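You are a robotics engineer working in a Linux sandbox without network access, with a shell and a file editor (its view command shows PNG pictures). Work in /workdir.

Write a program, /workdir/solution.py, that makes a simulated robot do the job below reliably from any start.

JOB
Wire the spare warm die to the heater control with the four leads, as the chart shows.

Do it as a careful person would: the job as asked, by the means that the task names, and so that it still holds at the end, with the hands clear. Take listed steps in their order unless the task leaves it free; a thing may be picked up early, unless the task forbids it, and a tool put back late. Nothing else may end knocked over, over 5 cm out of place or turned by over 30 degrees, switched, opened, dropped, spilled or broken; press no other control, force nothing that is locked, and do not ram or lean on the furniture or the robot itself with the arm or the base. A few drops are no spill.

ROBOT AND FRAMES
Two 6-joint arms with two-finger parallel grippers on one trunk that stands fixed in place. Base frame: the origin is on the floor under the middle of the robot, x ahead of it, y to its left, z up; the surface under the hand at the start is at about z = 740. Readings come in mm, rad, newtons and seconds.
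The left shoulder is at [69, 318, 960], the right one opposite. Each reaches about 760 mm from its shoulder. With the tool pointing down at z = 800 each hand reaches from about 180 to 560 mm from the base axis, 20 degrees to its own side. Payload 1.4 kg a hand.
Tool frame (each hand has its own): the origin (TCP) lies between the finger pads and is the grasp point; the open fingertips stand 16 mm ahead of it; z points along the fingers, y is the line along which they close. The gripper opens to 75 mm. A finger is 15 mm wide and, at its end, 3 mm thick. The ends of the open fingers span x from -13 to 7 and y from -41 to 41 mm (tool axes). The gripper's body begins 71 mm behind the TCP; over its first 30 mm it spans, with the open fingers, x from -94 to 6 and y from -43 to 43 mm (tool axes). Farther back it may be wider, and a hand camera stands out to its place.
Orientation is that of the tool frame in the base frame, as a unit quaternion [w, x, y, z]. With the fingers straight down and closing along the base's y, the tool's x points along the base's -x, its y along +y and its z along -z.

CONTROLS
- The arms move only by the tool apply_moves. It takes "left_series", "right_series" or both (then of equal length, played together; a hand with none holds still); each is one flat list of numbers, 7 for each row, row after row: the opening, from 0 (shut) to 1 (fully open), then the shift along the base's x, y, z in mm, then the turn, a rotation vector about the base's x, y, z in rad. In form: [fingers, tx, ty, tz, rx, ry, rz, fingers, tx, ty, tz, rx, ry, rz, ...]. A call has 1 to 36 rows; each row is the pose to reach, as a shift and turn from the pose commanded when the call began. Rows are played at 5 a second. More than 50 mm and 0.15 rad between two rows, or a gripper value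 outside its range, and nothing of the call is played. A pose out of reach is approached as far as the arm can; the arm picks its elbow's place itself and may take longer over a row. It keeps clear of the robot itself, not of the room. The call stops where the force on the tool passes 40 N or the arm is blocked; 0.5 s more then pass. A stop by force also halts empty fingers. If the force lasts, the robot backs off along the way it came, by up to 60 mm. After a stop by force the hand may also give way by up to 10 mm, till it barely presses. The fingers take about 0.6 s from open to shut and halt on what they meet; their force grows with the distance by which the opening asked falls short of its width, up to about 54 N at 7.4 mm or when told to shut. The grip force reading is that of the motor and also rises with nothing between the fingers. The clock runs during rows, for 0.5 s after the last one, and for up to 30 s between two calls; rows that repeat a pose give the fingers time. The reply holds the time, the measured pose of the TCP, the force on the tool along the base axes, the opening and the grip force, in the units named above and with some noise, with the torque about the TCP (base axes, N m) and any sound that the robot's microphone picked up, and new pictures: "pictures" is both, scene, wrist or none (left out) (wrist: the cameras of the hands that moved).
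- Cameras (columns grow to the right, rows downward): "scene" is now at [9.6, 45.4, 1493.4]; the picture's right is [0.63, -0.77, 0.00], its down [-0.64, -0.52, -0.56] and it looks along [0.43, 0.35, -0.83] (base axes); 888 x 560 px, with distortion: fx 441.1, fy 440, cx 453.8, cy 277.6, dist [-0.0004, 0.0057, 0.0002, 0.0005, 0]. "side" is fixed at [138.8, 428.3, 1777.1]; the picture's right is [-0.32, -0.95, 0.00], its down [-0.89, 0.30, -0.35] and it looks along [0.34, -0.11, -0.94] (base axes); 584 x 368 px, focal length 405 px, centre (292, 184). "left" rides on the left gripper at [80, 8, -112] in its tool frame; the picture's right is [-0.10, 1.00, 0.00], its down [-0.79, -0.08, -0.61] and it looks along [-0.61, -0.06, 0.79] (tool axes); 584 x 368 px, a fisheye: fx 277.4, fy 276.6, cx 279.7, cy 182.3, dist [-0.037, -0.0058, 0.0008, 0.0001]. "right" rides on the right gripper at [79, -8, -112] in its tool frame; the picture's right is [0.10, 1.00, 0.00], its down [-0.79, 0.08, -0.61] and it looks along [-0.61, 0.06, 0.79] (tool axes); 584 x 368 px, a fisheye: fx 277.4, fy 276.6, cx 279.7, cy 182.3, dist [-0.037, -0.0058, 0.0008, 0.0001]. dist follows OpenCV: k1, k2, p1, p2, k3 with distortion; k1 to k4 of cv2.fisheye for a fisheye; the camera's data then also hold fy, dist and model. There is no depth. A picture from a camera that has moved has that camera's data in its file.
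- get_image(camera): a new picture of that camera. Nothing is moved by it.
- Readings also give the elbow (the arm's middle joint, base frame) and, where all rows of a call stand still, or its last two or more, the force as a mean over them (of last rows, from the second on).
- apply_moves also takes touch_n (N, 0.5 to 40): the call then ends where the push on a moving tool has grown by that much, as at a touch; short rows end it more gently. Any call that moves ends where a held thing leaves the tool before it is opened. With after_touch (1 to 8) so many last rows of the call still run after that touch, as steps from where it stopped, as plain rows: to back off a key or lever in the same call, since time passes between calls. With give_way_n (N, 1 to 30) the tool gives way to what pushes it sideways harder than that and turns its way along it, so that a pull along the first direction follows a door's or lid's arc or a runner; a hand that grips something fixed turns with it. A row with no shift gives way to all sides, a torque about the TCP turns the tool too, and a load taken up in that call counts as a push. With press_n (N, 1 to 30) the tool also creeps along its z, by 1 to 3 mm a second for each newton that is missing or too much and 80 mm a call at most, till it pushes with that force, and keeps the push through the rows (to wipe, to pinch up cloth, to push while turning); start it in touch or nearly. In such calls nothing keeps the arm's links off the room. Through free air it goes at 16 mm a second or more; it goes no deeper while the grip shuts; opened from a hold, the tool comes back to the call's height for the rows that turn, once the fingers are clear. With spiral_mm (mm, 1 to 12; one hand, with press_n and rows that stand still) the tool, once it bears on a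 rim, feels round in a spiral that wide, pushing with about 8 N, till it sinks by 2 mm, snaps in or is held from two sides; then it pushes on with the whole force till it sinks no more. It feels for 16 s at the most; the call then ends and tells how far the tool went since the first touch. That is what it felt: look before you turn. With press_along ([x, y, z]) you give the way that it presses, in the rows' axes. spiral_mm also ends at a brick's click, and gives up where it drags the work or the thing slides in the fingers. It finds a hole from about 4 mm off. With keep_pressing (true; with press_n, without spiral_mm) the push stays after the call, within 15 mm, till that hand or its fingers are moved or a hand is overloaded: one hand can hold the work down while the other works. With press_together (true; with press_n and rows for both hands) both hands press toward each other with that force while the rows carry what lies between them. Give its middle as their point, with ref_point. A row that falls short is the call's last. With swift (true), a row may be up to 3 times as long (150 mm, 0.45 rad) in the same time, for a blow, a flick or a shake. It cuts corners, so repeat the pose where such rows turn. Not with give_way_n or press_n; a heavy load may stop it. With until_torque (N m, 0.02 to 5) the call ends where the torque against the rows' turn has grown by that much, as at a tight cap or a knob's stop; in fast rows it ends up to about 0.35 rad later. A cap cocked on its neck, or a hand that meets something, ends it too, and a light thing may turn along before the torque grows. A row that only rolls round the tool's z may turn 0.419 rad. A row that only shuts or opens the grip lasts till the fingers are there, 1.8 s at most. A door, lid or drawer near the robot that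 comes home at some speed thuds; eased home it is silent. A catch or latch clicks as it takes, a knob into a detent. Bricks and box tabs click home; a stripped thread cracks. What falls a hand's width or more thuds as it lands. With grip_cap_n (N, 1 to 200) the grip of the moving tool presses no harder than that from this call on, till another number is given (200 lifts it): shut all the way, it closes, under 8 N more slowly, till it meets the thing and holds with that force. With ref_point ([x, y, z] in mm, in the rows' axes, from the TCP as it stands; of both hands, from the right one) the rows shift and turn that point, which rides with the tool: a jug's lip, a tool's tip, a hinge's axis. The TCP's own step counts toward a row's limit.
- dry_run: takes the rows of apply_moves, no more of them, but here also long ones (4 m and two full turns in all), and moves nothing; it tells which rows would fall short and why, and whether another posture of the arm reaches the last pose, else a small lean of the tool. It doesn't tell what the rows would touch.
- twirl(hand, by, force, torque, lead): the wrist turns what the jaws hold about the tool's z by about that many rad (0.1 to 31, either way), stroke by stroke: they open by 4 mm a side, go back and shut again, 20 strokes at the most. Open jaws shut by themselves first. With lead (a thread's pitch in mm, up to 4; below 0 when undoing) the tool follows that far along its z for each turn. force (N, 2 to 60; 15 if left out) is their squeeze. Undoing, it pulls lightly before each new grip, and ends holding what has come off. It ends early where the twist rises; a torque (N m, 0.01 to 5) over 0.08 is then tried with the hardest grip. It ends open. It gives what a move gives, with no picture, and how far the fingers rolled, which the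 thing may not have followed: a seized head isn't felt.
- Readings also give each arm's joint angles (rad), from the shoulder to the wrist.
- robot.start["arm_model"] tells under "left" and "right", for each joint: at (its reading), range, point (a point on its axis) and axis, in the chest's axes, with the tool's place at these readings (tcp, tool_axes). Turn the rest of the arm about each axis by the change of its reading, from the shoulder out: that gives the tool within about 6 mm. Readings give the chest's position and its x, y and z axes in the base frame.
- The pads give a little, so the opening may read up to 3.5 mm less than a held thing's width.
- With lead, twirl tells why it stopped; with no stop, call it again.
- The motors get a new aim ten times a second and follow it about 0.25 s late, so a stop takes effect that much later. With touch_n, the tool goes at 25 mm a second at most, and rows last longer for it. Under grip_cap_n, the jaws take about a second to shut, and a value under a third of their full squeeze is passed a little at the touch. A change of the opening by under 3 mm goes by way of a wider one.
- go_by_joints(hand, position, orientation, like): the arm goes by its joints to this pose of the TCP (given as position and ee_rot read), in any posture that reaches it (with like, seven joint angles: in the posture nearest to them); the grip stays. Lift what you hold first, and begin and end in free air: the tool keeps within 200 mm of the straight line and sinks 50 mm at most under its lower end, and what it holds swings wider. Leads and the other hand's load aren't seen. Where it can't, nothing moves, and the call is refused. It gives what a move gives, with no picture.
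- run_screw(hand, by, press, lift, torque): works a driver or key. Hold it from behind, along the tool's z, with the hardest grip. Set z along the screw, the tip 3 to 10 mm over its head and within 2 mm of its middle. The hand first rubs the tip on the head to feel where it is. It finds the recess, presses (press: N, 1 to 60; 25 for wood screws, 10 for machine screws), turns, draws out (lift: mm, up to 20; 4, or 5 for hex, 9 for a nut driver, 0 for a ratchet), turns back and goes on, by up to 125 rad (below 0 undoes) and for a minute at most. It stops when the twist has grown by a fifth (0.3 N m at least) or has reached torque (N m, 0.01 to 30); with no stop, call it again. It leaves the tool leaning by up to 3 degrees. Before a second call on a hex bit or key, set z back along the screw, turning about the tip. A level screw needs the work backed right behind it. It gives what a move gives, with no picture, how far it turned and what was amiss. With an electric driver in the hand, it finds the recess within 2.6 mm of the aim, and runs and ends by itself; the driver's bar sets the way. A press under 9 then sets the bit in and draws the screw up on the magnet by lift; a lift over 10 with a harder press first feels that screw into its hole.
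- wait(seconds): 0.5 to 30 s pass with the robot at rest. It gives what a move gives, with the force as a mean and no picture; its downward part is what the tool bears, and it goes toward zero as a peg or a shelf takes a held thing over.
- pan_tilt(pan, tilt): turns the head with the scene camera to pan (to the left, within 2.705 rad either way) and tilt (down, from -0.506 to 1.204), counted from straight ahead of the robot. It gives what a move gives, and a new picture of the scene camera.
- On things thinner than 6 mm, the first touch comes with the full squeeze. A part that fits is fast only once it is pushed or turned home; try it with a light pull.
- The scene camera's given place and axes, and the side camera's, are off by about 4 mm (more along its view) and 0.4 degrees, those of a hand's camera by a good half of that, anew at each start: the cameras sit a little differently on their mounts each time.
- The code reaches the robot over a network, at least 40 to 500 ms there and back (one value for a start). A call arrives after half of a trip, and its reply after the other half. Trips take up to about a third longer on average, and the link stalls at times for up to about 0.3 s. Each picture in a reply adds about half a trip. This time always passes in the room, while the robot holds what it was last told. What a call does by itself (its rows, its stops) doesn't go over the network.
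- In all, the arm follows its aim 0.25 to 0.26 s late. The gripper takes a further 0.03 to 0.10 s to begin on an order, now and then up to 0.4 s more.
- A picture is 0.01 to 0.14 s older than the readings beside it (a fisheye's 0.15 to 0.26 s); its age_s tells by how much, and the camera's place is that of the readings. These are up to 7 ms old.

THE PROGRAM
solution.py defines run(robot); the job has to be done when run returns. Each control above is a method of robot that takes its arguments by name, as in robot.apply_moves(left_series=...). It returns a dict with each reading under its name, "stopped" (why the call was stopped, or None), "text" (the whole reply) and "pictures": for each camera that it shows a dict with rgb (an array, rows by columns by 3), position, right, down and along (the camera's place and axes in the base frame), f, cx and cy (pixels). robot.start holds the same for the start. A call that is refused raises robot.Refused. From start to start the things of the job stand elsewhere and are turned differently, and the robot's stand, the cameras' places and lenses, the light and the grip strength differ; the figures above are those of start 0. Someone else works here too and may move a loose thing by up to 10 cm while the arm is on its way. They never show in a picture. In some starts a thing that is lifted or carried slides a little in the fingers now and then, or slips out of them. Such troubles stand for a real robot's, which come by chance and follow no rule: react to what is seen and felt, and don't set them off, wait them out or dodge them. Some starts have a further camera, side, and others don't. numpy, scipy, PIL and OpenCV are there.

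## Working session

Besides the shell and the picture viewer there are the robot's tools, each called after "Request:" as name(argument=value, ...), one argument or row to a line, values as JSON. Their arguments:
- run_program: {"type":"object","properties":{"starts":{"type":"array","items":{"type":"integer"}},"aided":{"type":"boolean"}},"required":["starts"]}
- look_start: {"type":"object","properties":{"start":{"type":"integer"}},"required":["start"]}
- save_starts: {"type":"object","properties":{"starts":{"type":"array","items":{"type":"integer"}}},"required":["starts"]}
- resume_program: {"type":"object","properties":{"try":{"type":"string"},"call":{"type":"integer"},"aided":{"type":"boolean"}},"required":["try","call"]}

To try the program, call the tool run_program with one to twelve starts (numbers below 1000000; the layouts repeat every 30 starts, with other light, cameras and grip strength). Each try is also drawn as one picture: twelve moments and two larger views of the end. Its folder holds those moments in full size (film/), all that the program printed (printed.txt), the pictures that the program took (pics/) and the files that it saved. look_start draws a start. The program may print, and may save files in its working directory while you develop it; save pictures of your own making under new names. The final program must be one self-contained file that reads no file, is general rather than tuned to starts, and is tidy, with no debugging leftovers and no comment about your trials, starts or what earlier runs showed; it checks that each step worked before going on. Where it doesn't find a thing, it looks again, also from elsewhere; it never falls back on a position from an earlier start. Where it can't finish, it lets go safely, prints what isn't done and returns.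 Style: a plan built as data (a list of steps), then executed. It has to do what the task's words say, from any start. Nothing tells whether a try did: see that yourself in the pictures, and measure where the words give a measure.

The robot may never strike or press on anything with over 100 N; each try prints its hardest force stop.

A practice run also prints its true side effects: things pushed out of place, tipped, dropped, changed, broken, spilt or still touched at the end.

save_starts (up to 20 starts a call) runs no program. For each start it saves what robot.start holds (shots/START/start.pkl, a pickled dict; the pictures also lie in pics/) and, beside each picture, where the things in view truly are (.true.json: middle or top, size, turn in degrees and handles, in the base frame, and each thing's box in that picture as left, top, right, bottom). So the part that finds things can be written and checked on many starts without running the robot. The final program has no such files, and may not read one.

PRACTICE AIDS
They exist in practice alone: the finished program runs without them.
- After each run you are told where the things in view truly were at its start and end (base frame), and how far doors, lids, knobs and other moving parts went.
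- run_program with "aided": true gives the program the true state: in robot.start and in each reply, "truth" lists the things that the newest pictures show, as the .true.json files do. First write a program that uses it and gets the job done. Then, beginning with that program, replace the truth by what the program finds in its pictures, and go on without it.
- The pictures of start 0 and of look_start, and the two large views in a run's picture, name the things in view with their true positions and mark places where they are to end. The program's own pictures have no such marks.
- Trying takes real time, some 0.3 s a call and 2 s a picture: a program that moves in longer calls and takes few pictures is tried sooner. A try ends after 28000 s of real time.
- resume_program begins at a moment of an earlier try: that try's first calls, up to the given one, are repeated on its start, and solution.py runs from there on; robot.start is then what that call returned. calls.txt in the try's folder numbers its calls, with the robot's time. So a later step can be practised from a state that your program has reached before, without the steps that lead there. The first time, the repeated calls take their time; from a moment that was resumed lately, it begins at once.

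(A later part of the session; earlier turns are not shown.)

```bash
cd /workdir; cat src/e_kin.py src/f_arm.py; cat dev/mk.sh dev/harness.py dev/sum.py dev/seg
```

```text
# ---------------------------------------------------------------- the arm's build

# Each link: the shift to its joint and that joint's axis. Then the shift to the TCP.
LINKS = [((0, 0, 0), Z), ((20, 0, 0), Y), ((0, 0, 264), Y), ((-60, 0, 245), Y), ((0, 0, 74), X), ((0, 0, 0), Z)]
TOOL_OFFSET = np.array([44.0, 0.0, 166.3])
HAND_MIDDLE = np.array([-35.0, 0.0, -100.0])
CAMERA_PLACE, CAMERA_AXIS = np.array([80.0, 0.0, -112.0]), np.array([-0.61, 0.0, 0.79])
FINGER = np.array([(16, -4, 3), (4, -15, 7), (-8, -26, 11), (-20, -37, 15), (-33, -49, 20), (-47, -86, 25)])  # z, least x, thickness
FULL_OPENING = 75.0
JOINT_RANGES = np.array([(-2.55, 2.55), (-1.53, 2.05), (0.55, 3.05), (-1.53, 1.53), (-1.53, 1.53), (-2.05, 2.05)])
JOINT_STIFFNESS = np.array([80e3, 80e3, 80e3, 10e3, 10e3, 10e3])  # N mm per rad
JOINT_GIVE = np.array([0.75, 0.75, 0.9, 2.9, 2.9, 2.9]) * 1e-6  # rad per N mm that the readings do not show
HAND_WEIGHT = 20.0


def tool_pose(place, yaw, pitch, roll=0.0):
    """Fingers down, then leant to point along yaw by pitch, then rolled about that level direction."""
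    return pose(place, about(Z, yaw) @ about(X, roll) @ about(Y, np.pi - pitch))


def chain(shoulder, joints):
    """The frames of the six joints and of the tool."""
    frames = [pose(shoulder)]
    for (shift, axis), angle in zip(LINKS, joints.T):
        frames.append(frames[-1] @ pose(shift, about(axis, angle)))
    return frames[1:] + [frames[-1] @ pose(TOOL_OFFSET)]


def solve_joints(shoulder, tool):
    """The joint angles for a tool pose, with the elbow up; the arm is stretched if it falls short."""
    x, y, z = (carry(tool, -TOOL_OFFSET) - shoulder).T
    azimuth = np.arctan2(y, x)
    axes = about(Z, -azimuth) @ tool[..., :3, :3]
    lean = np.arctan2(axes[..., 0, 2], axes[..., 2, 2])
    out = np.hypot(x, y) - LINKS[1][0][0] - LINKS[4][0][2] * np.sin(lean)
    up = z - LINKS[4][0][2] * np.cos(lean)
    upper, (back, _, along) = LINKS[2][0][2], LINKS[3][0]
    fore = np.hypot(back, along)
    bend = np.arccos(np.clip((out * out + up * up - upper * upper - fore * fore) / (2 * upper * fore), -1, 1))
    bend = np.maximum(bend, JOINT_RANGES[2, 0] + np.arctan2(back, along))
    lift = np.arctan2(out, up) - np.arctan2(fore * np.sin(bend), upper + fore * np.cos(bend))
    elbow = bend - np.arctan2(back, along)
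    tilt, spin = -np.arcsin(np.clip(axes[..., 1, 2], -1, 1)), np.arctan2(axes[..., 1, 0], axes[..., 1, 1])
    return np.stack([azimuth, lift, elbow, wrap(lean - lift - elbow), tilt, spin], axis=-1)


def joint_room(joints):
    return np.minimum(joints - JOINT_RANGES[:, 0], JOINT_RANGES[:, 1] - joints).min(axis=-1)


@functools.lru_cache(maxsize=None)
def hand_points(opening, fineness=1):
    """Points on the skin of fingers, gripper and hand camera, in the tool's frame."""
    points, steps = [], np.linspace(0, len(FINGER) - 1, (len(FINGER) - 1) * fineness + 1)
    for z, front, thick in zip(*(np.interp(steps, range(len(FINGER)), column) for column in FINGER.T)):
        points += itertools.product(np.linspace(front, 6.5, 2 + int(-front / 30)), (-opening / 2 - thick, opening / 2 + thick), (z,))
    points += itertools.product(np.linspace(-94, 6, 4), (-43, 0, 43), (-71, -101))
    points += itertools.product((-84, -4), (-40, 40), (-140, -180, -220))
    points += itertools.product((70, 89, 108), (-23, 0, 23), (-103, -123, -143))
    return np.array(points, float)


# ---------------------------------------------------------------- moving

class Setback(Exception):
    """A step did not work out; the text says why."""


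class Arm:
    """One arm, moved in true poses: the errors of its joints and camera mount are learnt from pictures."""

    # How far off they may be: the joints' zeros, the arm's foot, and the shift and turn of the camera's mount.
    ERROR_SPREAD = np.r_[np.array([1, 0.7, 0.7, 2.5, 2.5, 3]) * DEG, 20, 20, 8, [2.5] * 3, [0.3 * DEG] * 3]

    def __init__(self, robot, side):
        self.robot, self.side = robot, side
        self.shoulder = np.array([60.0, 300.0 if side == "left" else -300.0, 960.0])
        self.errors, self.sightings = np.zeros(len(self.ERROR_SPREAD)), []
        self.take(robot.start)
        self.aim, self.opening, self.snapped = self.reading, min(self.width, FULL_OPENING), False

    def take(self, reply):
        w, *axis = reply[f"{self.side}_ee_rot"]
        self.reading = pose(reply[f"{self.side}_position"], Rotation.from_quat([*axis, w]).as_matrix())
        self.width = reply[f"{self.side}_grip_width"]

    def joints(self, tool):
        return solve_joints(self.shoulder, tool)

    def tool_at(self, joints):
        return chain(self.shoulder, joints)[-1]

    def swings(self, joints, point):
        """How a point of the tool moves as each joint turns."""
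        *frames, tool = chain(self.shoulder, joints)
        axes = np.stack([frame[..., :3, :3] @ axis for frame, (_, axis) in zip(frames, LINKS)], axis=-2)
        return np.cross(axes, carry(tool, [point]) - np.stack([frame[..., :3, 3] for frame in frames], axis=-2))

    def joint_errors(self, joints, errors):
        return errors[:6] - JOINT_GIVE * HAND_WEIGHT * self.swings(joints, HAND_MIDDLE)[..., 2]

    def corrected(self, reading, errors):
        joints = self.joints(reading)
        tool = self.tool_at(joints + self.joint_errors(joints, errors)) @ inverse(self.tool_at(joints)) @ reading
        return shifted(tool, errors[6:9])

    def learn(self, view, points, pixels):
        """Refit the errors to all landmarks seen so far."""
        self.sightings.append((view, points, pixels))
        readings, mounts = np.stack([(seen.reading, seen.mount) for seen, _, _ in self.sightings], axis=1)

        def misses(errors):
            cameras = self.corrected(readings, errors) @ mounts @ small_pose(errors[9:])
            return np.concatenate([(seen.project(known, camera) - found).ravel() for (seen, known, found), camera in zip(self.sightings, cameras)])

        for slack in (10, 1.5) if len(self.sightings) < 4 else (1.5,):
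            self.errors = robust_fit(lambda errors: misses(errors) / slack, self.ERROR_SPREAD, self.errors)

    @property
    def tool(self):
        return self.corrected(self.reading, self.errors)

    def read_joints(self, tool):
        """The joints' readings at a true pose."""
        joints = self.joints(shifted(tool, -self.errors[6:9]))
        return joints - self.joint_errors(joints, self.errors)

    def order(self, tool, force=(0, 0, 0), point=(0, 0, 0)):
        """The pose to command so that the soft arm gets to a true pose and pushes with force at a point of the tool."""
        joints = self.read_joints(tool)
        return self.tool_at(joints + self.swings(joints, point) @ force * (1 / JOINT_STIFFNESS + JOINT_GIVE))

    @property
    def loaded_tool(self):
        """The true pose while the arm pushes on something."""
        joints = self.joints(self.reading)
        give = JOINT_GIVE * JOINT_STIFFNESS * (joints - self.joints(self.aim))
        return self.corrected(self.tool_at(joints + give), self.errors)

    def play(self, orders, opening=None, step=35.0, hold=1, touching=False, look=False):
        """Go through commanded poses in short rows. Gives the last reply."""
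        if opening is not None:
            self.opening = opening
        poses = [self.aim]
        for goal in orders:
            begin = poses[-1]
            shift, twist = difference(goal, begin)
            count = int(max(np.linalg.norm(shift) / step, np.linalg.norm(twist) / 0.11)) + 1
            poses += [pose(begin[:3, 3] + shift * k / count, turn(twist * k / count) @ begin[:3, :3]) for k in range(1, count + 1)]
        poses = poses[1:] + poses[-1:] * (hold + look)
        while poses:
            batch, poses = poses[:20], poses[20:]
            options = {"pictures": "wrist"} if look and not poses else {}
            reply = self.robot.apply_moves(**self.series(batch), **options)
            self.take(reply)
            self.snapped |= "snap" in reply["text"]
            self.aim = batch[-1]
            if reply["stopped"] or "out of reach" in reply["text"] and not touching and np.linalg.norm(difference(self.aim, self.reading)[0]) > 8:
                self.aim = self.reading
                return reply
        if not touching:
            shift, twist = difference(self.reading, self.aim)
            self.aim = pose(self.aim[:3, 3] + 0.7 * shift, turn(0.7 * twist) @ self.aim[:3, :3])
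        return reply

    def series(self, orders):
        """Commanded poses as the robot takes them."""
        rows = [np.zeros(7)]
        for goal in orders:
            shift, twist = difference(goal, self.aim)
            if twist @ rows[-1][4:] < -1:
                twist *= 1 - 2 * np.pi / np.linalg.norm(twist)
            rows.append(np.r_[self.opening / FULL_OPENING, shift, twist])
        return {f"{self.side}_series": np.ravel(rows[1:]).tolist()}

    def can_follow(self, route):
        """Whether the robot's own body lets the hand go through these true poses."""
        return "short" not in self.robot.dry_run(**self.series(self.order(route)))["text"]

    def view(self, reply=None):
        """What the hand's camera sees, from its true pose."""
        pictures = reply["pictures"] if reply and self.side in reply["pictures"] else self.robot.get_image(camera=self.side)["pictures"]
        view = View(pictures[self.side])
        view.reading, view.mount = self.reading, inverse(self.reading) @ view.pose
        view.pose = self.tool @ view.mount @ small_pose(self.errors[9:])
        return view

    def sweep(self, begin, end):
        """Poses from about begin to about end, with all joints turning evenly and within their ranges."""
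        first, last = (np.clip(self.read_joints(tool), *(JOINT_RANGES + (0.06, -0.06)).T) for tool in (begin, end))
        count = min(int(np.abs(last - first).max() / 0.1) + 2, 30)
        return self.corrected(self.tool_at(np.linspace(first, last, count)), self.errors)


#!/bin/bash
# mk.sh [experiment.py]: build solution.py with the dev harness
cd /workdir; cat src/*.py $1 dev/harness.py > solution.py; python3 -m py_compile solution.py && echo built


# ================= dev harness
import pickle as _pickle, time as _time, traceback as _tb
np.set_printoptions(precision=1, suppress=True, linewidth=170, legacy='1.25')
_DBG = None
def debug(*a):
    if _DBG: _print(f'[{SPY.n}]', *a, file=_DBG, flush=True)
_print = print
def print(*a):
    debug('PRINT', *a); _LAST[:] = a
    if LOUD: _print(*a)
_LAST = []; LOUD = globals().get('LOUD', False); CAP = globals().get('CAP', 700)
class _Cap(BaseException): pass
def restore(robot, run, upto):
    f = open(f'/workdir/runs/{run}/log.pkl', 'rb'); st = None
    while True:
        try: n, t, d = _pickle.load(f)
        except EOFError: break
        if n > upto: break
        if t == 'survey': st = d
    job = Job(robot); job.rig, errors, seated, failures, job.wiring = st
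    job.arm = job.arms[0]; job.arm.errors = errors; job.plan = Planner(job.arm, job.rig, job.wiring); job.plan.seated = seated; job.plan.tried = failures
    job.plan.approaches = {k: job.plan.best_approach(c, k) for c in job.wiring for k in job.wiring[c]}
    return job
def true_plug(colour, near):
    t = [t for t in SPY.truth or [] if t['name'] == colour + ' plug']
    if not t: return ''
    t = min(t, key=lambda t: np.linalg.norm(np.array(t['centre']) - near)); return t['centre'], t['tilt']
def _local(job, T): return np.r_[carry(inverse(job.rig), T[:3, 3])[:2], wrap(yaw_of(T) - yaw_of(job.rig)) / DEG].round()
def describe(job, grip, goal):
    style = 'style', round(grip.hold[0] / DEG), round(grip.roll / DEG), round(grip.yaw / DEG)
    if goal in SOCKETS: debug('  PLUG', grip.colour, _local(job, grip.target), '->', goal, *style, grip.info)
    else: debug('  MOVEPLUG' if grip.on_plug else '  CABLE', grip.colour, _local(job, grip.target), '->', _local(job, goal.target), 'expect', *[_local(job, lying(*e, 0)) for e in goal.expected], *style, grip.info, 'plugs', [_local(job, p) for p in job.plan.leads[grip.colour].plugs])
class _Spy:
    def __init__(s, robot):
        s._r = robot; s.start = robot.start; s.Refused = robot.Refused; s.n = 0; s.truth = robot.start.get('truth'); s.t = 0
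        s.f = open('log.pkl', 'wb'); s.note('start', robot.start)
    def note(s, tag, data):
        _pickle.dump((s.n, tag, data), s.f); s.f.flush()
    def __getattr__(s, name):
        def call(**kw):
            if s.n > CAP: raise _Cap()
            r = getattr(s._r, name)(**kw); s.n += 1; s.t = r.get('time_s', s.t)
            if r.get('truth'): s.truth = r['truth']
            s.note(name, (kw, r))
            if r.get('stopped'): debug('   !! stopped', r['stopped'])
            for line in r['text'].split('\n'):
                if name != 'dry_run' and ('heard' in line or 'short' in line or 'left the' in line): debug('   ..', line[:200])
            return r
        return call
_run = run
def run(robot):
    global SPY, _DBG
    SPY = _Spy(robot); _DBG = open('debug.txt', 'w')
    try: _run(SPY)
    except _Cap: _LAST[:] = ['CAPPED']
    except Exception: debug(_tb.format_exc()); raise
    finally: _print(*_LAST * (not LOUD), 'calls', SPY.n, 'cpu %.0f' % _time.process_time())
"""sum.py run...: short digest of debug.txt"""
import sys,re,glob
for pat in sys.argv[1:]:
  for d in sorted(glob.glob(f'/workdir/runs/{pat}*')):
    L=open(d+'/debug.txt').read().split('\n'); out=[]; last=None
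    for i,l in enumerate(L):
        m=re.match(r'\[(\d+)\]\s*(.*)',l)
        if not m: 
            if l.strip(): out.append(l[:120])
            continue
        n,t=m.groups(); s=None
        if t.startswith('PLUG'): s='P '+t.split()[1][0]+'>'+re.search(r'-> (\w+)',t).group(1)
        elif t.startswith('CABLE'): s='C '+t.split()[1][0]
        elif t.startswith('MOVEPLUG'): s='M '+t.split()[1][0]
        elif 'heard' in t: s='*' if 'snap' in t else 'HEARD '+t[9:40]
        elif t.startswith('PRINT'): s='<<'+t[6:].replace('Setback: ','')+'>>'
        elif t.startswith('held') and not t.endswith('roll 0'): s='roll'+t.split()[-1]
        elif 'out of reach' in t: s='OOR'
        elif 'left the' in t: s='SLIP'
        elif t.startswith('route risk') and float(t.split()[-1])>10: s='risk%.0f'%float(t.split()[-1])
        elif t.startswith('NOFRONTS'): s=t
        elif t.startswith('route refused'): s='rr'
        elif 'stopped' in t and 'blocked' not in t: s='STOP '+t[10:70]
        elif t.startswith('refit') and float(t.split()[-1])>2.5: s='slid'+t.split()[-1]
        if s and s!=last: out.append(s if s in('*','rr') or s.startswith('roll') else f'{n}:{s}')
        if s: last=s
    print(d.split('/')[-1],' '.join(out)[:1800]); print()
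#!/bin/bash
awk -F'[][]' -v a=$2 -v b=$3 '$2>=a && $2<=b' /workdir/runs/$1/debug.txt | grep -v "gap [A-DHT]" | cut -c1-${4:-240}
```

```bash
cd /workdir; sed -n 6,14p src/a_core.py; python3 - <<'E'
import re
p='dev/sum.py'; s=open(p).read()
s=s.replace("""        elif t.startswith('refit') and float(t.split()[-1])>2.5: s='slid'+t.split()[-1]\n""","")
open(p,'w').write(s)
E
dev/mk.sh; cat src/b_fronts.py src/c_plugs.py src/d_survey.py src/d_tchart.py
```

```text
"""

import copy
import functools
import itertools

import cv2
import numpy as np
from numpy.linalg import inv as inverse
built
# ---------------------------------------------------------------- the box fronts

# Letters as strokes about their middle, at the size of the socket labels.
GLYPHS = {
    "H": [[(-5.3, -7.1), (-5.3, 7.1)], [(5.3, -7.1), (5.3, 7.1)], [(-5.3, 0.2), (5.3, 0.2)]],
    "T": [[(-6, 7), (6, 7)], [(0, 7), (0, -7.1)]],
    "1": [[(-4.6, 4.2), (0, 7.1), (0.4, -7.1)], [(-4.5, -7.1), (4.8, -7.1)]],
    "2": [[(-4.4, 4.5), (-3, 6.5), (-0.3, 7.2), (2.4, 6.3), (3.6, 3.9), (2.5, 1.2), (-3, -3.8), (-4.5, -6.9), (4.2, -6.9)]],
    "A": [[(-6.6, -7.1), (-0.8, 7.1), (0.6, 7.1), (6.4, -7.1)], [(-4.3, -2.9), (4.3, -2.9)]],
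    "B": [[(-5.9, 0.3), (1.5, 0.3), (4.2, 1.4), (5.3, 3.9), (4.5, 6.1), (2, 7.1), (-5.9, 7.1), (-5.9, -7.2), (2, -7.2),
           (5, -6.1), (6.2, -3.3), (4.9, -0.8), (1.5, 0.3)]],
    "C": [[(6.1, 4.1), (4, 6.5), (0.5, 7.3), (-3.5, 6.1), (-5.7, 3.1), (-6.2, 0), (-5.7, -3.3), (-3.5, -6.4), (0.5, -7.5),
           (4, -6.7), (6.4, -4.2)]],
    "D": [[(-6, -7.2), (-6, 7.1), (0, 7.1), (3.8, 5.7), (5.9, 2.9), (6.4, 0), (5.8, -3.3), (3.6, -6.1), (0, -7.2), (-6, -7.2)]],
}
LABEL_HEIGHT = SOCKET_HEIGHT + 22.95
FINE = 2  # pixels per mm in straightened pictures


def letters(text):
    """Each letter of a label with its place to the right of the label's middle."""
    return zip(text, (0,) if len(text) == 1 else (-6.85, 8.2 if text == "T1" else 9.0))


def grid(half_width, half_height, scale):
    """Offsets to the right and upward of the pixels of a patch."""
    nx, ny = round(half_width * scale), round(half_height * scale)
    return np.meshgrid(np.arange(-nx, nx + 1) / scale, np.arange(ny, -ny - 1, -1) / scale)


def ink(text, right, up):
    distance = np.full(right.shape, np.inf)
    for letter, offset in letters(text):
        for stroke in GLYPHS[letter]:
            for (ax, ay), (bx, by) in zip(stroke, stroke[1:]):
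                dx, dy, px, py = bx - ax, by - ay, right - offset - ax, up - ay
                along = np.clip((px * dx + py * dy) / (dx * dx + dy * dy), 0, 1)
                distance = np.minimum(distance, np.hypot(px - along * dx, py - along * dy))
    return ramp(distance, 1.8, 1.2)


def front_marks():
    """The landmarks on the fronts: their places in the rig's frame and their looks."""
    marks = []

    def add(y, z, look):
        marks.append((np.array([0, y, z]), blur(look.astype(np.float32), 0.7 * FINE)))

    for name, y in SOCKETS.items():
        on_die = len(name) == 1
        radius = np.hypot(*grid(*((12.5, 12.5) if on_die else (8, 8)), FINE))
        add(y, SOCKET_HEIGHT, ramp(radius, 3.5, 4) - (0.75 * ramp(radius, 10.2, 10.7) if on_die else 0))
        for letter, offset in letters(name):
            look = ink(letter, *grid(11 if on_die else 7.5, 10.5, FINE))
            add(y - offset, LABEL_HEIGHT, look if on_die else -look)
    right, up = grid(8, 9.5, FINE)
    for side, y in ((1, SOCKETS["T2"] + 29.8), (-1, SOCKETS["T2"] - 22.2)):
        add(y, SOCKET_HEIGHT + 43.4, -ramp(side * right, -0.25, 0.25) * ramp(np.abs(up), 7.25, 6.75))
    return marks


MARKS = front_marks()


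def mark_scores(view, camera, rig, reach):
    """For each landmark, how well it matches at each shift within reach of its expected place."""
    scores = []
    for place, look in MARKS:
        right, up = grid(look.shape[1] // 2 / FINE + reach, look.shape[0] // 2 / FINE + reach, FINE)
        pixels = view.project(carry(rig, place - right[..., None] * Y + up[..., None] * Z), camera)
        scores.append(likeness(sample(view.grey, pixels), look, 1.5))
    return scores


def peak(score):
    """The best value of a score map and its offset from the middle in pixels (right, up); None on the rim."""
    row, col = np.unravel_index(score.argmax(), score.shape)
    if row in (0, score.shape[0] - 1) or col in (0, score.shape[1] - 1):
        return 0.0, None
    fine = [(line[0] - line[2]) / (2 * (line[0] - 2 * line[1] + line[2]) - 1e-9)
            for line in (score[row, col - 1:col + 2], score[row - 1:row + 2, col])]
    return score[row, col], np.array([col + fine[0] - score.shape[1] // 2, score.shape[0] // 2 - row - fine[1]])


def match_fronts(view, rig, pivot, spread, reach):
    """The camera's pose fitted to the landmarks, and the matches (points, pixels); None if too few.

    The pose may differ from view.pose by a shift and a turn about pivot, of about spread (mm, rad).
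    """

    def camera_at(step):
        return pose(pivot) @ small_pose(step) @ pose(-pivot) @ view.pose

    camera = view.pose
    if reach > 5:
        best = 0
        for roll in (0, -3 * DEG, 3 * DEG):
            trial = camera_at(np.r_[0, 0, 0, rig[:3, 0] * roll])
            votes = sum(cv2.dilate(ramp(score, 0.55, 0.9), np.ones((9, 9))) for score in mark_scores(view, trial, rig, reach))
            value, offset = peak(blur(votes, 3))
            if value > best:
                best, camera = value, shifted(trial, rig[:3, :3] @ (Y * offset[0] - Z * offset[1]) / FINE)
    start = np.r_[carry(camera @ inverse(view.pose), pivot) - pivot, turn_vector(camera @ inverse(view.pose))]
    for window, slack in ((5, 2.0), (4, 0.7), (2.5, 0.3)):
        points, pixels = [], []
        for (place, _), score in zip(MARKS, mark_scores(view, camera, rig, window)):
            value, offset = peak(score)
            if value > 0.72:
                points.append(carry(rig, place))
                pixels.append(view.project(carry(rig, place - (Y * offset[0] - Z * offset[1]) / FINE), camera))
        if len(points) < 4:
            return None
        points, pixels = np.array(points), np.array(pixels)
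        start = robust_fit(lambda step: (view.project(points, camera_at(step)) - pixels).ravel() / slack, np.repeat(spread, 3), start)
        camera = camera_at(start)
    good = np.linalg.norm(view.project(points, camera) - pixels, axis=1) < 0.9
    return (camera, points[good], pixels[good]) if good.sum() >= 4 else None


# ---------------------------------------------------------------- plugs

CORNERS = np.array(list(itertools.product((-1, 1), repeat=3))) * (BODY - ROUNDING)


def outline_edges(view, tint, plug, reach):
    """Points round the plug's outline: place in the plug, outward normal, pixel of the colour's edge."""
    corners = view.project(carry(plug, CORNERS))
    scale = view.focal[0] / np.linalg.norm(plug[:3, 3] - view.pose[:3, 3])
    hull = cv2.convexHull(corners.astype(np.float32), returnPoints=False).ravel()
    boot = view.project(carry(plug, np.outer(-BODY[0] - np.linspace(0, BOOT + 12, 12), X)))
    steps = np.arange(-reach - 2.5, reach + 2.51, 0.5)
    found = []
    for a, b in zip(hull, np.roll(hull, -1)):
        side = corners[b] - corners[a]
        length = np.linalg.norm(side)
        normal = np.array([side[1], -side[0]]) / max(length, 1e-6)
        normal *= np.sign(normal @ (corners[a] - corners.mean(axis=0)))
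        count = int(length / 2)
        for share in (np.arange(count) + 0.5) / max(count, 1):
            rim = corners[a] + share * side + normal * ROUNDING * scale
            if np.linalg.norm(boot - rim, axis=1).min() < 4.2 * scale:
                continue
            line = sample(tint, (rim + steps[:, None] * normal)[None])[0]
            inside, outside = line[:-10], line[10:]
            fall = (line[3:-7] - line[7:-3]) * (outside < 0.5 * inside) * (inside > 8)
            best = np.argmax(fall * np.exp(-0.5 * (steps[5:-5] / reach) ** 2))
            if fall[best] > 3:
                slope = np.maximum(-np.diff(line[best + 1:best + 10]), 0) ** 2
                edge = slope @ (steps[best + 1:best + 9] + 0.25) / slope.sum()
                found.append((CORNERS[a] + share * (CORNERS[b] - CORNERS[a]), normal, rim + edge * normal))
            else:
                found.append(None)
    seen = [item for item in found if item]
    return [np.array(column) for column in zip(*seen)], len(found)


def fit_plug(view, colour, guess, spread, reaches=(5, 3, 2, 1.5)):
    """The plug's pose fitted to its outline, and the share of the outline that agrees.

    spread tells how far guess may be off: along and about the plug's own axes.
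    """
    tint, step, share = view.tint(colour), np.zeros(6), 0.0
    for reach in reaches:
        edges, total = outline_edges(view, tint, guess @ small_pose(step), reach)
        if not edges or len(edges[0]) < 6:
            return guess, 0.0
        places, normals, pixels = edges

        def misses(change):
            points = carry(guess @ small_pose(change), places)
            rounding = ROUNDING * view.focal[0] / np.linalg.norm(points - view.pose[:3, 3], axis=1)
            return ((pixels - view.project(points)) * normals).sum(axis=1) - rounding

        step = robust_fit(lambda change: misses(change) / (0.35 * reach), spread, step)
        share = (np.abs(misses(step)) < 1.0).sum() / total
    return guess @ small_pose(step), share


# Points round a plug, seen from above, with their outward normals.
RIM = np.array([(x, y * 7, 0, 0, y, 0) for x in (-10, -5, 0, 5, 10) for y in (-1, 1)]
               + [(x * 14, y, 0, x, 0, 0) for x in (-1, 1) for y in (-4.5, -3.5, 3.5, 4.5)], float)
STUBS = np.array([[(-26 - run * np.cos(bend), run * np.sin(bend), -1 - run / 8) for run in (5, 10, 15, 20)]
                  for bend in np.linspace(-0.6, 0.6, 7)])


def search_plug(view, colour, centre, reach, yaws):
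    """The best fitting pose of a level plug near centre, and its score (good from 0.7)."""
    paint = view.paint(colour)

    def best_of(centre, offsets, yaws):
        places = centre + np.array([(x, y, 0) for x in offsets for y in offsets])
        best = -np.inf, None
        for yaw in yaws:
            def painted(points):
                return sample(paint, view.project(places[:, None] + points.reshape(-1, 3) @ about(Z, yaw).T))

            sight = about(Z, -yaw) @ (centre - view.pose[:3, 3])
            upward = np.outer(np.sign(RIM[:, 3:] @ sight), Z)
            inside = painted(RIM[:, :3] - 2.5 * RIM[:, 3:] + 4.5 * upward)
            outside = painted(RIM[:, :3] + 2.5 * RIM[:, 3:] + 8.5 * upward)
            behind, ahead = (painted(STUBS * (way, 1, 1)).reshape(len(places), len(STUBS), -1).mean(axis=2).max(axis=1) for way in (1, -1))
            scores = (inside - outside).mean(axis=1) + 0.3 * (behind - ahead)
            if scores.max() > best[0]:
                best = scores.max(), flat_pose(*places[scores.argmax()], yaw)
        return best

    _, plug = best_of(centre, np.arange(-reach, reach + 1, 2.5), yaws)
    score, plug = best_of(plug[:3, 3], np.arange(-3, 3.1, 1), yaw_of(plug) + np.arange(-12, 13, 3) * DEG)
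    return plug, score


# ---------------------------------------------------------------- the view from above

def bench_map(view, image, height, centre, half_size, scale, yaw=0.0):
    """image straightened onto a level plane, up being along yaw; and the place of each pixel."""
    right, up = grid(*half_size, scale)
    points = carry(flat_pose(*centre[:2], BENCH + height, yaw), np.stack([up, -right, 0 * up], axis=-1))
    return sample(image, view.project(points)), points


def top_looks(scale):
    """The looks of the two box tops: each with its middle in the rig's frame."""
    right, up = grid(BOX_SIZE[1] / 2 - 3, BOX_SIZE[0] / 2 - 3, scale)
    depth = up + BOX_SIZE[0] / 2
    for side, height in BOX_HEIGHTS.items():
        middle = side * BOX_MIDDLE
        look = sum(ink(name, right - middle + y, depth - 16) for name, y in SOCKETS.items() if side * y > 0)
        if side > 0:
            look = -look - (0.5 + 0.5 * np.cos(right * 2 * np.pi / 10.05)) * (np.abs(right) < 73) * (np.abs(depth - 61) < 22)
        else:
            look = look + 0.25 * (np.abs(right) < 60) * (depth > 32)
        yield np.array([BOX_SIZE[0] / 2, middle, height]), blur(look.astype(np.float32), 1.2 * scale)


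def find_rig(view, near):
    """The rig's frame from the looks of the box tops, and how well they match."""
    scale, half = 0.5, np.array([350.0, 350.0])
    looks = list(top_looks(scale))

    def search(centre, half, yaws):
        best = 0.0, pose(centre)
        for yaw in yaws:
            total = 0
            for (middle, look), weight in zip(looks, (0.6, 0.4)):
                margin = np.array(look.shape[::-1]) // 2 / scale
                image, _ = bench_map(view, view.grey, middle[2], centre + about(Z, yaw) @ middle, half + margin, scale, yaw)
                total = total + weight * likeness(image, look, 8)
            value, offset = peak(total)
            if value > best[0] and offset is not None:
                best = value, flat_pose(*(centre + about(Z, yaw) @ (X * offset[1] - Y * offset[0]) / scale)[:2], BENCH, yaw)
        return best

    value, rig = search(near, half, np.angle(spot(near)) + np.arange(-81, 82, 3) * DEG)
    value, rig = search(rig[:3, 3], half / 25, yaw_of(rig) + np.arange(-3, 3.1, 0.5) * DEG)
    return rig, value


def box_distance(points, boxes):
    """The distance of each point from the nearest of some boxes (low corner, high corner); negative inside."""
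    boxes = np.asarray(boxes, float)
    beyond = np.maximum(boxes[:, 0] - points[..., None, :], points[..., None, :] - boxes[:, 1])
    return (np.linalg.norm(np.maximum(beyond, 0), axis=-1) + np.minimum(beyond.max(axis=-1), 0)).min(axis=-1)


def plug_boxes(sockets):
    """Boxes round the plugs in these sockets."""
    return [((-45, SOCKETS[name] - 9, SOCKET_HEIGHT - 10), (0, SOCKETS[name] + 9, SOCKET_HEIGHT + 9)) for name in sockets]


def hidden(view, rig, points, boxes):
    """Which points of the bench lie behind some boxes, as the camera sees it."""
    eye, points = carry(inverse(rig), view.pose[:3, 3]), carry(inverse(rig), points)
    covered = np.zeros(points.shape[:-1], bool)
    for box in np.array(boxes):
        shares = (box[:, None, None] - eye) / (points - eye + 1e-9)
        covered |= shares.min(axis=0).max(axis=-1) < np.minimum(shares.max(axis=0).min(axis=-1), 1)
    return covered


def cable_points(paint, points, scale, spacing):
    """Places along the middle of the cable in a straightened map, and the cable's yaw at each."""
    smooth, radius = blur(paint, 1.5 * scale), round(9 * scale)
    free = np.pad(np.ones((len(paint) - 2 * radius, paint.shape[1] - 2 * radius), np.uint8), radius)
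    rows, cols = np.nonzero(smooth > 0.3)
    disc = np.hypot(*grid(radius, radius, 1)) <= radius
    found = []
    for index in np.argsort(-smooth[rows, cols]):
        row, col = rows[index], cols[index]
        if free[row, col]:
            cv2.circle(free, (int(col), int(row)), round(spacing * scale), 0, -1)
            window = np.s_[row - radius:row + radius + 1, col - radius:col + radius + 1]
            near, weights = points[window][disc][:, :2], paint[window][disc] ** 2 + 1e-6
            spreads, axes = np.linalg.eigh(np.cov(near.T, aweights=weights))
            if spreads[0] < 0.4 * spreads[1]:
                across = axes[:, 0] @ (np.average(near, axis=0, weights=weights) - points[row, col, :2])
                found.append((*(points[row, col, :2] + across * axes[:, 0]), np.arctan2(axes[1, 1], axes[0, 1])))
    return np.reshape(found, (-1, 3))


class Lead:
    """What a picture shows of a lead on the bench: its loose plugs, and (x, y, yaw) along its cable."""

    def __init__(self, view, colour, paint, points, scale, loose_ends):
        thick = blur(paint, 5 * scale)
        tops = np.argwhere((thick > 0.55) & (thick == cv2.dilate(thick, np.ones((round(30 * scale),) * 2))))
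        found = [search_plug(view, colour, np.r_[points[row, col, :2], BENCH + BODY[2]], 7.5, np.arange(0, 360, 15) * DEG) for row, col in tops[:12]]
        self.plugs = []
        for plug, score in sorted(found, key=lambda item: -item[1]):
            if score > 0.9 and len(self.plugs) < loose_ends and all(np.linalg.norm(plug[:2, 3] - other[:2, 3]) > 20 for other in self.plugs):
                self.plugs.append(plug)
        self.cable = cable_points(paint, points, scale, 9)
        for plug in self.plugs:
            self.cable = self.cable[np.linalg.norm(self.cable[:, :2] - plug[:2, 3], axis=1) > 24]
        self.spots = spot(self.cable)
        parts = [(self.spots, CABLE_RADIUS)]
        for plug in self.plugs:
            for first, last, radius in ((-BODY[0] - BOOT, -BODY[0], 4), (-8, 8, BODY[1]), (BODY[0], BODY[0] + PIN[colour] - 3, 3)):
                parts.append((spot(carry(plug, np.outer(np.linspace(first, last, 4), X))), radius))
        self.outline = np.concatenate([places for places, _ in parts])
        self.radii = np.concatenate([np.full(len(places), radius) for places, radius in parts])

    def trace(self, origin):
        """For each point of the cable, the places that lead from it to origin."""
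        places = np.r_[self.spots, origin]
        hops = places[:, None] - places
        askew = np.abs(np.sin(np.angle(hops) - np.r_[self.cable[:, 2], 0]))
        askew[:, -1] = 0
        _, before = dijkstra(np.abs(hops) * (1 + np.abs(hops) / 15 + askew + askew.T) + 1e-6, indices=len(places) - 1, return_predecessors=True)
        paths = []
        for index in range(len(self.spots)):
            path = [index]
            while before[path[-1]] >= 0:
                path.append(before[path[-1]])
            paths.append(places[path])
        return paths


def socket_pose(rig, socket, gap=0.0):
    """The pose of a plug in line with a socket, its body this far from the front."""
    return rig @ pose((-gap - BODY[0], SOCKETS[socket], SOCKET_HEIGHT))


def find_gap(view, rig, socket, colour):
    """How far the body of a plug in this socket stands from the front; None if there is no such plug."""
    plug, score = search_plug(view, colour, socket_pose(rig, socket, 10)[:3, 3], 15, [yaw_of(rig)])
    ahead, aside, _ = carry(inverse(socket_pose(rig, socket)), plug[:3, 3])
    debug("gap", socket, round(-ahead, 1), round(aside, 1), round(score, 2))  #D
    return -ahead if score > 0.5 and abs(aside) < 7 and -ahead < PIN[colour] else None


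def find_leads(view, rig, filled):
    """The leads on the bench, given the sockets that each of them fills."""
    scale, leads = 0.5, {}
    area = carry(rig, (-40, 0, 0)), (585, 265), scale, yaw_of(rig)
    _, points = bench_map(view, view.grey, 4, *area)
    seen = ~hidden(view, rig, points, RIG_BOXES[:3] + [CHART_BOX])
    for colour, sockets in filled.items():
        paint = bench_map(view, view.paint(colour), 4, *area)[0] * seen * ~hidden(view, rig, points, plug_boxes(sockets))
        leads[colour] = Lead(view, colour, paint, points, scale, 2 - len(sockets))
    return leads


# ---------------------------------------------------------------- the chart

BAR_LENGTH, ROW_PITCH, LABEL_OFFSET = 121.0, 32.0, 20.5  # in units in which its letters match the socket labels


def find_bar(view, colour):
    """The left and right end of this colour's bar on the chart, in pixels; None if there is none."""
    count, labels, stats, _ = cv2.connectedComponentsWithStats((view.paint(colour) > 0.4).astype(np.uint8))
    best = 0, None
    for label in np.flatnonzero((stats[:, cv2.CC_STAT_AREA] > 100) & (stats[:, cv2.CC_STAT_AREA] < 2500)):
        pixels = np.argwhere(labels == label)[:, ::-1].astype(float)
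        spreads, axes = np.linalg.eigh(np.cov(pixels.T))
        width, length = np.sqrt(12 * spreads)
        if 8 < length / width < 35 and len(pixels) > 0.8 * width * length and length > best[0]:
            along = axes[:, 1] * np.sign(axes[0, 1])
            best = length, pixels.mean(axis=0) + np.outer(np.percentile((pixels - pixels.mean(axis=0)) @ along, (0.5, 99.5)), along)
    return best[1]


def read_chart(view):
    """For each colour, its socket on the heater and on the die holder; None if the chart cannot be read."""
    bars = {colour: find_bar(view, colour) for colour in PIN}
    if any(ends is None for ends in bars.values()):
        return None
    colours = sorted(bars, key=lambda colour: bars[colour][:, 1].mean())
    places = np.array([(x, -row * ROW_PITCH) for row in range(len(colours)) for x in (0, BAR_LENGTH)])
    homography, _ = cv2.findHomography(places, np.vstack([bars[colour] for colour in colours]))
    right, up = grid(12, 13, FINE)

    def score(name, x, row):
        values = []
        for letter, offset in letters(name):
            patch = sample(view.grey, cv2.perspectiveTransform(np.dstack([right + x + 0.85 * offset, up - row * ROW_PITCH]), homography))
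            values.append(likeness(patch, -blur(ink(letter, *grid(8, 9.5, FINE)).astype(np.float32), 0.7 * FINE)).max())
        return np.mean(values)

    columns = []
    for side, x in ((1, -LABEL_OFFSET), (-1, BAR_LENGTH + LABEL_OFFSET)):
        names = [name for name, y in SOCKETS.items() if side * y > 0]
        scores = [{name: score(name, x, row) for name in names} for row in range(len(colours))]
        ranked = sorted((sum(row[name] for row, name in zip(scores, order)), order) for order in itertools.permutations(names))
        if ranked[-1][0] < 0.65 * len(names) or ranked[-1][0] - ranked[-2][0] < 0.12:
            return None
        columns.append(ranked[-1][1])
    return dict(zip(colours, zip(*columns)))
```

Request:
run_program(
  starts=[15,3,4,5],
  aided=true,
)

```text
start 15: the program ran to its end; ended at 1380 s after 701 calls; force stops 2, the hardest at 45 N; side effects: hl blue lead a is still touched; hl blue lead is still touched; picture: runs/026_start15/film.png
truly, at the start (base frame, mm): red lead middle [341.0, 284.0, 746.0]; red plug middle [236.0, 496.0, 747.0], turned 148.0 degrees; red plug middle [477.0, 81.0, 747.0], turned 125.0 degrees; orange lead middle [398.0, 112.0, 743.0]; orange plug middle [197.0, 242.0, 747.0], turned 169.0 degrees; orange plug middle [599.0, -17.0, 747.0], turned -63.0 degrees; green lead middle [346.0, 286.0, 743.0]; green plug middle [158.0, 450.0, 747.0], turned 129.0 degrees; green plug middle [534.0, 121.0, 747.0], turned -38.0 degrees; blue lead middle [380.0, 170.0, 744.0]; blue plug middle [220.0, 363.0, 747.0], turned 98.0 degrees; blue plug middle [533.0, -28.0, 747.0], turned -51.0 degrees; wiring chart middle [687.0, 336.0, 903.0], turned -54.0 degrees
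truly, at the end (base frame, mm): red lead middle [340.0, 201.0, 762.0]; red plug middle [285.0, 382.0, 784.0], turned -46.0 degrees; red plug middle [521.0, 150.0, 784.0], turned -110.0 degrees; orange lead middle [346.0, 185.0, 765.0]; orange plug middle [320.0, 350.0, 785.0], turned -49.0 degrees; orange plug middle [453.0, 217.0, 785.0], turned 168.0 degrees; green lead middle [379.0, 167.0, 759.0]; green plug middle [361.0, 324.0, 785.0], turned -140.0 degrees; green plug middle [562.0, 124.0, 785.0], turned -33.0 degrees; blue lead middle [390.0, 238.0, 801.0]; blue plug middle [385.0, 280.0, 784.0], turned 135.0 degrees; blue plug middle [494.0, 192.0, 785.0], turned -132.0 degrees; wiring chart middle [687.0, 336.0, 903.0], turned -54.0 degrees
CAPPED calls 701 cpu 75

start 3: the program ran to its end; ended at 764 s after 401 calls; force stops 0; side effects: none; picture: runs/026_start3/film.png
truly, at the start (base frame, mm): red lead middle [374.0, 188.0, 743.0]; red plug middle [212.0, 365.0, 747.0], turned 171.0 degrees; red plug middle [537.0, 13.0, 747.0], turned -94.0 degrees; orange lead middle [393.0, -8.0, 743.0]; orange plug middle [238.0, 174.0, 747.0], turned 157.0 degrees; orange plug middle [550.0, -189.0, 747.0], turned -88.0 degrees; green lead middle [437.0, 236.0, 743.0]; green plug middle [274.0, 425.0, 747.0], turned 169.0 degrees; green plug middle [614.0, 59.0, 747.0], turned -46.0 degrees; blue lead middle [382.0, 74.0, 743.0]; blue plug middle [200.0, 246.0, 747.0], turned 114.0 degrees; blue plug middle [563.0, -99.0, 747.0], turned -25.0 degrees; wiring chart middle [611.0, 403.0, 903.0], turned -51.0 degrees
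truly, at the end (base frame, mm): red lead middle [411.0, 133.0, 759.0]; red plug middle [357.0, 314.0, 785.0], turned -57.0 degrees; red plug middle [592.0, 80.0, 785.0], turned 137.0 degrees; orange lead middle [374.0, 128.0, 765.0]; orange plug middle [391.0, 280.0, 785.0], turned 55.0 degrees; orange plug middle [524.0, 148.0, 785.0], turned -125.0 degrees; green lead middle [449.0, 75.0, 762.0]; green plug middle [432.0, 254.0, 785.0], turned -48.0 degrees; green plug middle [633.0, 53.0, 785.0], turned 135.0 degrees; blue lead middle [420.0, 74.0, 762.0]; blue plug middle [466.0, 220.0, 785.0], turned 164.0 degrees; blue plug middle [565.0, 121.0, 785.0], turned -71.0 degrees
All four leads are plugged in as the chart shows. calls 401 cpu 36

start 4: the program ran to its end; ended at 775 s after 363 calls; force stops 0; side effects: none; picture: runs/026_start4/film.png
truly, at the start (base frame, mm): red lead middle [484.0, 416.0, 744.0]; red plug middle [533.0, 650.0, 747.0], turned 89.0 degrees; red plug middle [433.0, 181.0, 747.0], turned -103.0 degrees; orange lead middle [314.0, 239.0, 743.0]; orange plug middle [289.0, 478.0, 747.0], turned 123.0 degrees; orange plug middle [341.0, 1.0, 747.0], turned -123.0 degrees; green lead middle [456.0, 299.0, 744.0]; green plug middle [398.0, 540.0, 747.0], turned 117.0 degrees; green plug middle [485.0, 56.0, 747.0], turned -87.0 degrees; blue lead middle [436.0, 402.0, 743.0]; blue plug middle [468.0, 646.0, 747.0], turned 62.0 degrees; blue plug middle [386.0, 158.0, 747.0], turned -95.0 degrees
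truly, at the end (base frame, mm): red lead middle [434.0, 355.0, 758.0]; red plug middle [525.0, 520.0, 785.0], turned 115.0 degrees; red plug middle [525.0, 188.0, 785.0], turned -163.0 degrees; orange lead middle [405.0, 380.0, 762.0]; orange plug middle [525.0, 472.0, 784.0], turned 150.0 degrees; orange plug middle [525.0, 284.0, 785.0], turned 85.0 degrees; green lead middle [420.0, 281.0, 762.0]; green plug middle [535.0, 424.0, 785.0], turned -117.0 degrees; green plug middle [535.0, 140.0, 785.0], turned 154.0 degrees; blue lead middle [400.0, 305.0, 761.0]; blue plug middle [535.0, 376.0, 785.0], turned 174.0 degrees; blue plug middle [535.0, 236.0, 785.0], turned -140.0 degrees
All four leads are plugged in as the chart shows. calls 363 cpu 35

start 5: the program ran to its end; ended at 1213 s after 594 calls; force stops 0; side effects: none; picture: runs/026_start5/film.png
truly, at the start (base frame, mm): red lead middle [512.0, 228.0, 743.0]; red plug middle [515.0, 468.0, 747.0], turned 128.0 degrees; red plug middle [510.0, -11.0, 747.0], turned -138.0 degrees; orange lead middle [308.0, 334.0, 743.0]; orange plug middle [338.0, 572.0, 747.0], turned 110.0 degrees; orange plug middle [278.0, 96.0, 747.0], turned -136.0 degrees; green lead middle [458.0, 398.0, 743.0]; green plug middle [450.0, 647.0, 747.0], turned 80.0 degrees; green plug middle [465.0, 148.0, 747.0], turned -83.0 degrees; blue lead middle [414.0, 487.0, 743.0]; blue plug middle [443.0, 735.0, 747.0], turned 61.0 degrees; blue plug middle [384.0, 239.0, 747.0], turned -78.0 degrees
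truly, at the end (base frame, mm): red lead middle [436.0, 349.0, 757.0]; red plug middle [524.0, 519.0, 784.0], turned 145.0 degrees; red plug middle [525.0, 188.0, 785.0], turned 108.0 degrees; orange lead middle [420.0, 362.0, 780.0]; orange plug middle [524.0, 472.0, 784.0], turned -149.0 degrees; orange plug middle [523.0, 284.0, 785.0], turned -139.0 degrees; green lead middle [424.0, 290.0, 762.0]; green plug middle [535.0, 424.0, 785.0], turned -113.0 degrees; green plug middle [535.0, 140.0, 785.0], turned -160.0 degrees; blue lead middle [440.0, 348.0, 780.0]; blue plug middle [535.0, 376.0, 785.0], turned -92.0 degrees; blue plug middle [535.0, 236.0, 785.0], turned 43.0 degrees
All four leads are plugged in as the chart shows. calls 594 cpu 72
```

```bash
cd /workdir; python3 dev/sum.py 026
```

```text
026_start15 32:C g 48:M g 66:P g>T1 * 102:P g>D 102:risk21 145:<<the green plug sticks in D>> * 178:P r>H1 roll20 184:risk19 203:OOR 207:STOP  stopped in row 10 (left hand): the force on the tool passed * 209:<<the red plug sticks in H1>> 209:risk16 231:OOR 235:STOP  stopped in row 10 (left hand): the force on the tool passed 237:risk15 241:C r 294:P r>C * 325:P b>B 325:risk21 * 359:M b rr 360:risk21 362:<<the arm did not get where it was sent>> 365:M b rr 366:risk21 rr 367:risk40 rr 368:<<the robot's own body is in the way>> 368:C b 439:M b 457:<<Could not plug in the blue lead: it is put off>> 457:P o>A 457:risk32 * 487:C o 499:risk33 503:M o 517:risk22 522:C o 522:risk16 540:C o 540:risk16 556:P o>H2 roll10 566:<<the orange plug has slid in the fingers>> 575:P o>H2 roll10 585:<<the orange plug has slid in the fingers>> 594:P o>H2 roll10 * 624:C b 653:risk24 658:C b 671:risk36 675:P b>T2

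026_start3 15:risk13 33:P g>T1 71:<<the green plug has slid in the fingers>> 80:C g 92:risk16 97:P g>T1 * 131:C g 131:risk18 147:P g>D 147:risk22 roll-25 * 186:P r>H1 * 213:P r>C 213:risk20 roll-10 * 241:P b>B 241:risk38 * 274:C b 292:P b>T2 * 324:M o 342:P o>A 342:risk38 * 372:P o>H2 * 401:<<All four leads are plugged in as the chart shows.>>

026_start4 37:P r>C * 69:C r 85:P r>H1 * 112:P g>T1 * 147:P g>D * 183:P b>B 240:<<the blue plug sticks in B>> * 271:P b>T2 * 306:P o>H2 * 333:P o>A * 363:<<All four leads are plugged in as the chart shows.>>

026_start5 37:P r>C * 67:C r 83:P r>H1 * 114:P g>D * 150:C g 165:P g>T1 * 199:P b>T2 * 233:C b 287:<<the blue lead is not properly in the fingers>> 294:C b 302:SLIP 302:<<the blue lead is not properly in the fingers>> 309:C b 317:SLIP 317:<<the blue lead is not properly in the fingers>> 324:C b 342:<<Could not plug in the blue lead: it is put off>> 342:P o>H2 * 370:P o>A * 401:C b 409:SLIP 409:<<the blue lead is not properly in the fingers>> 416:C b 420:<<the blue lead is not where it was>> 425:C b 433:SLIP 433:<<the blue lead is not properly in the fingers>> 440:C b 447:SLIP 447:<<the blue lead is not properly in the fingers>> 453:C b 514:<<Could not plug in the blue lead: it is put off>> 514:C b 545:M b 560:P b>B * 594:<<All four leads are plugged in as the chart shows.>>
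```

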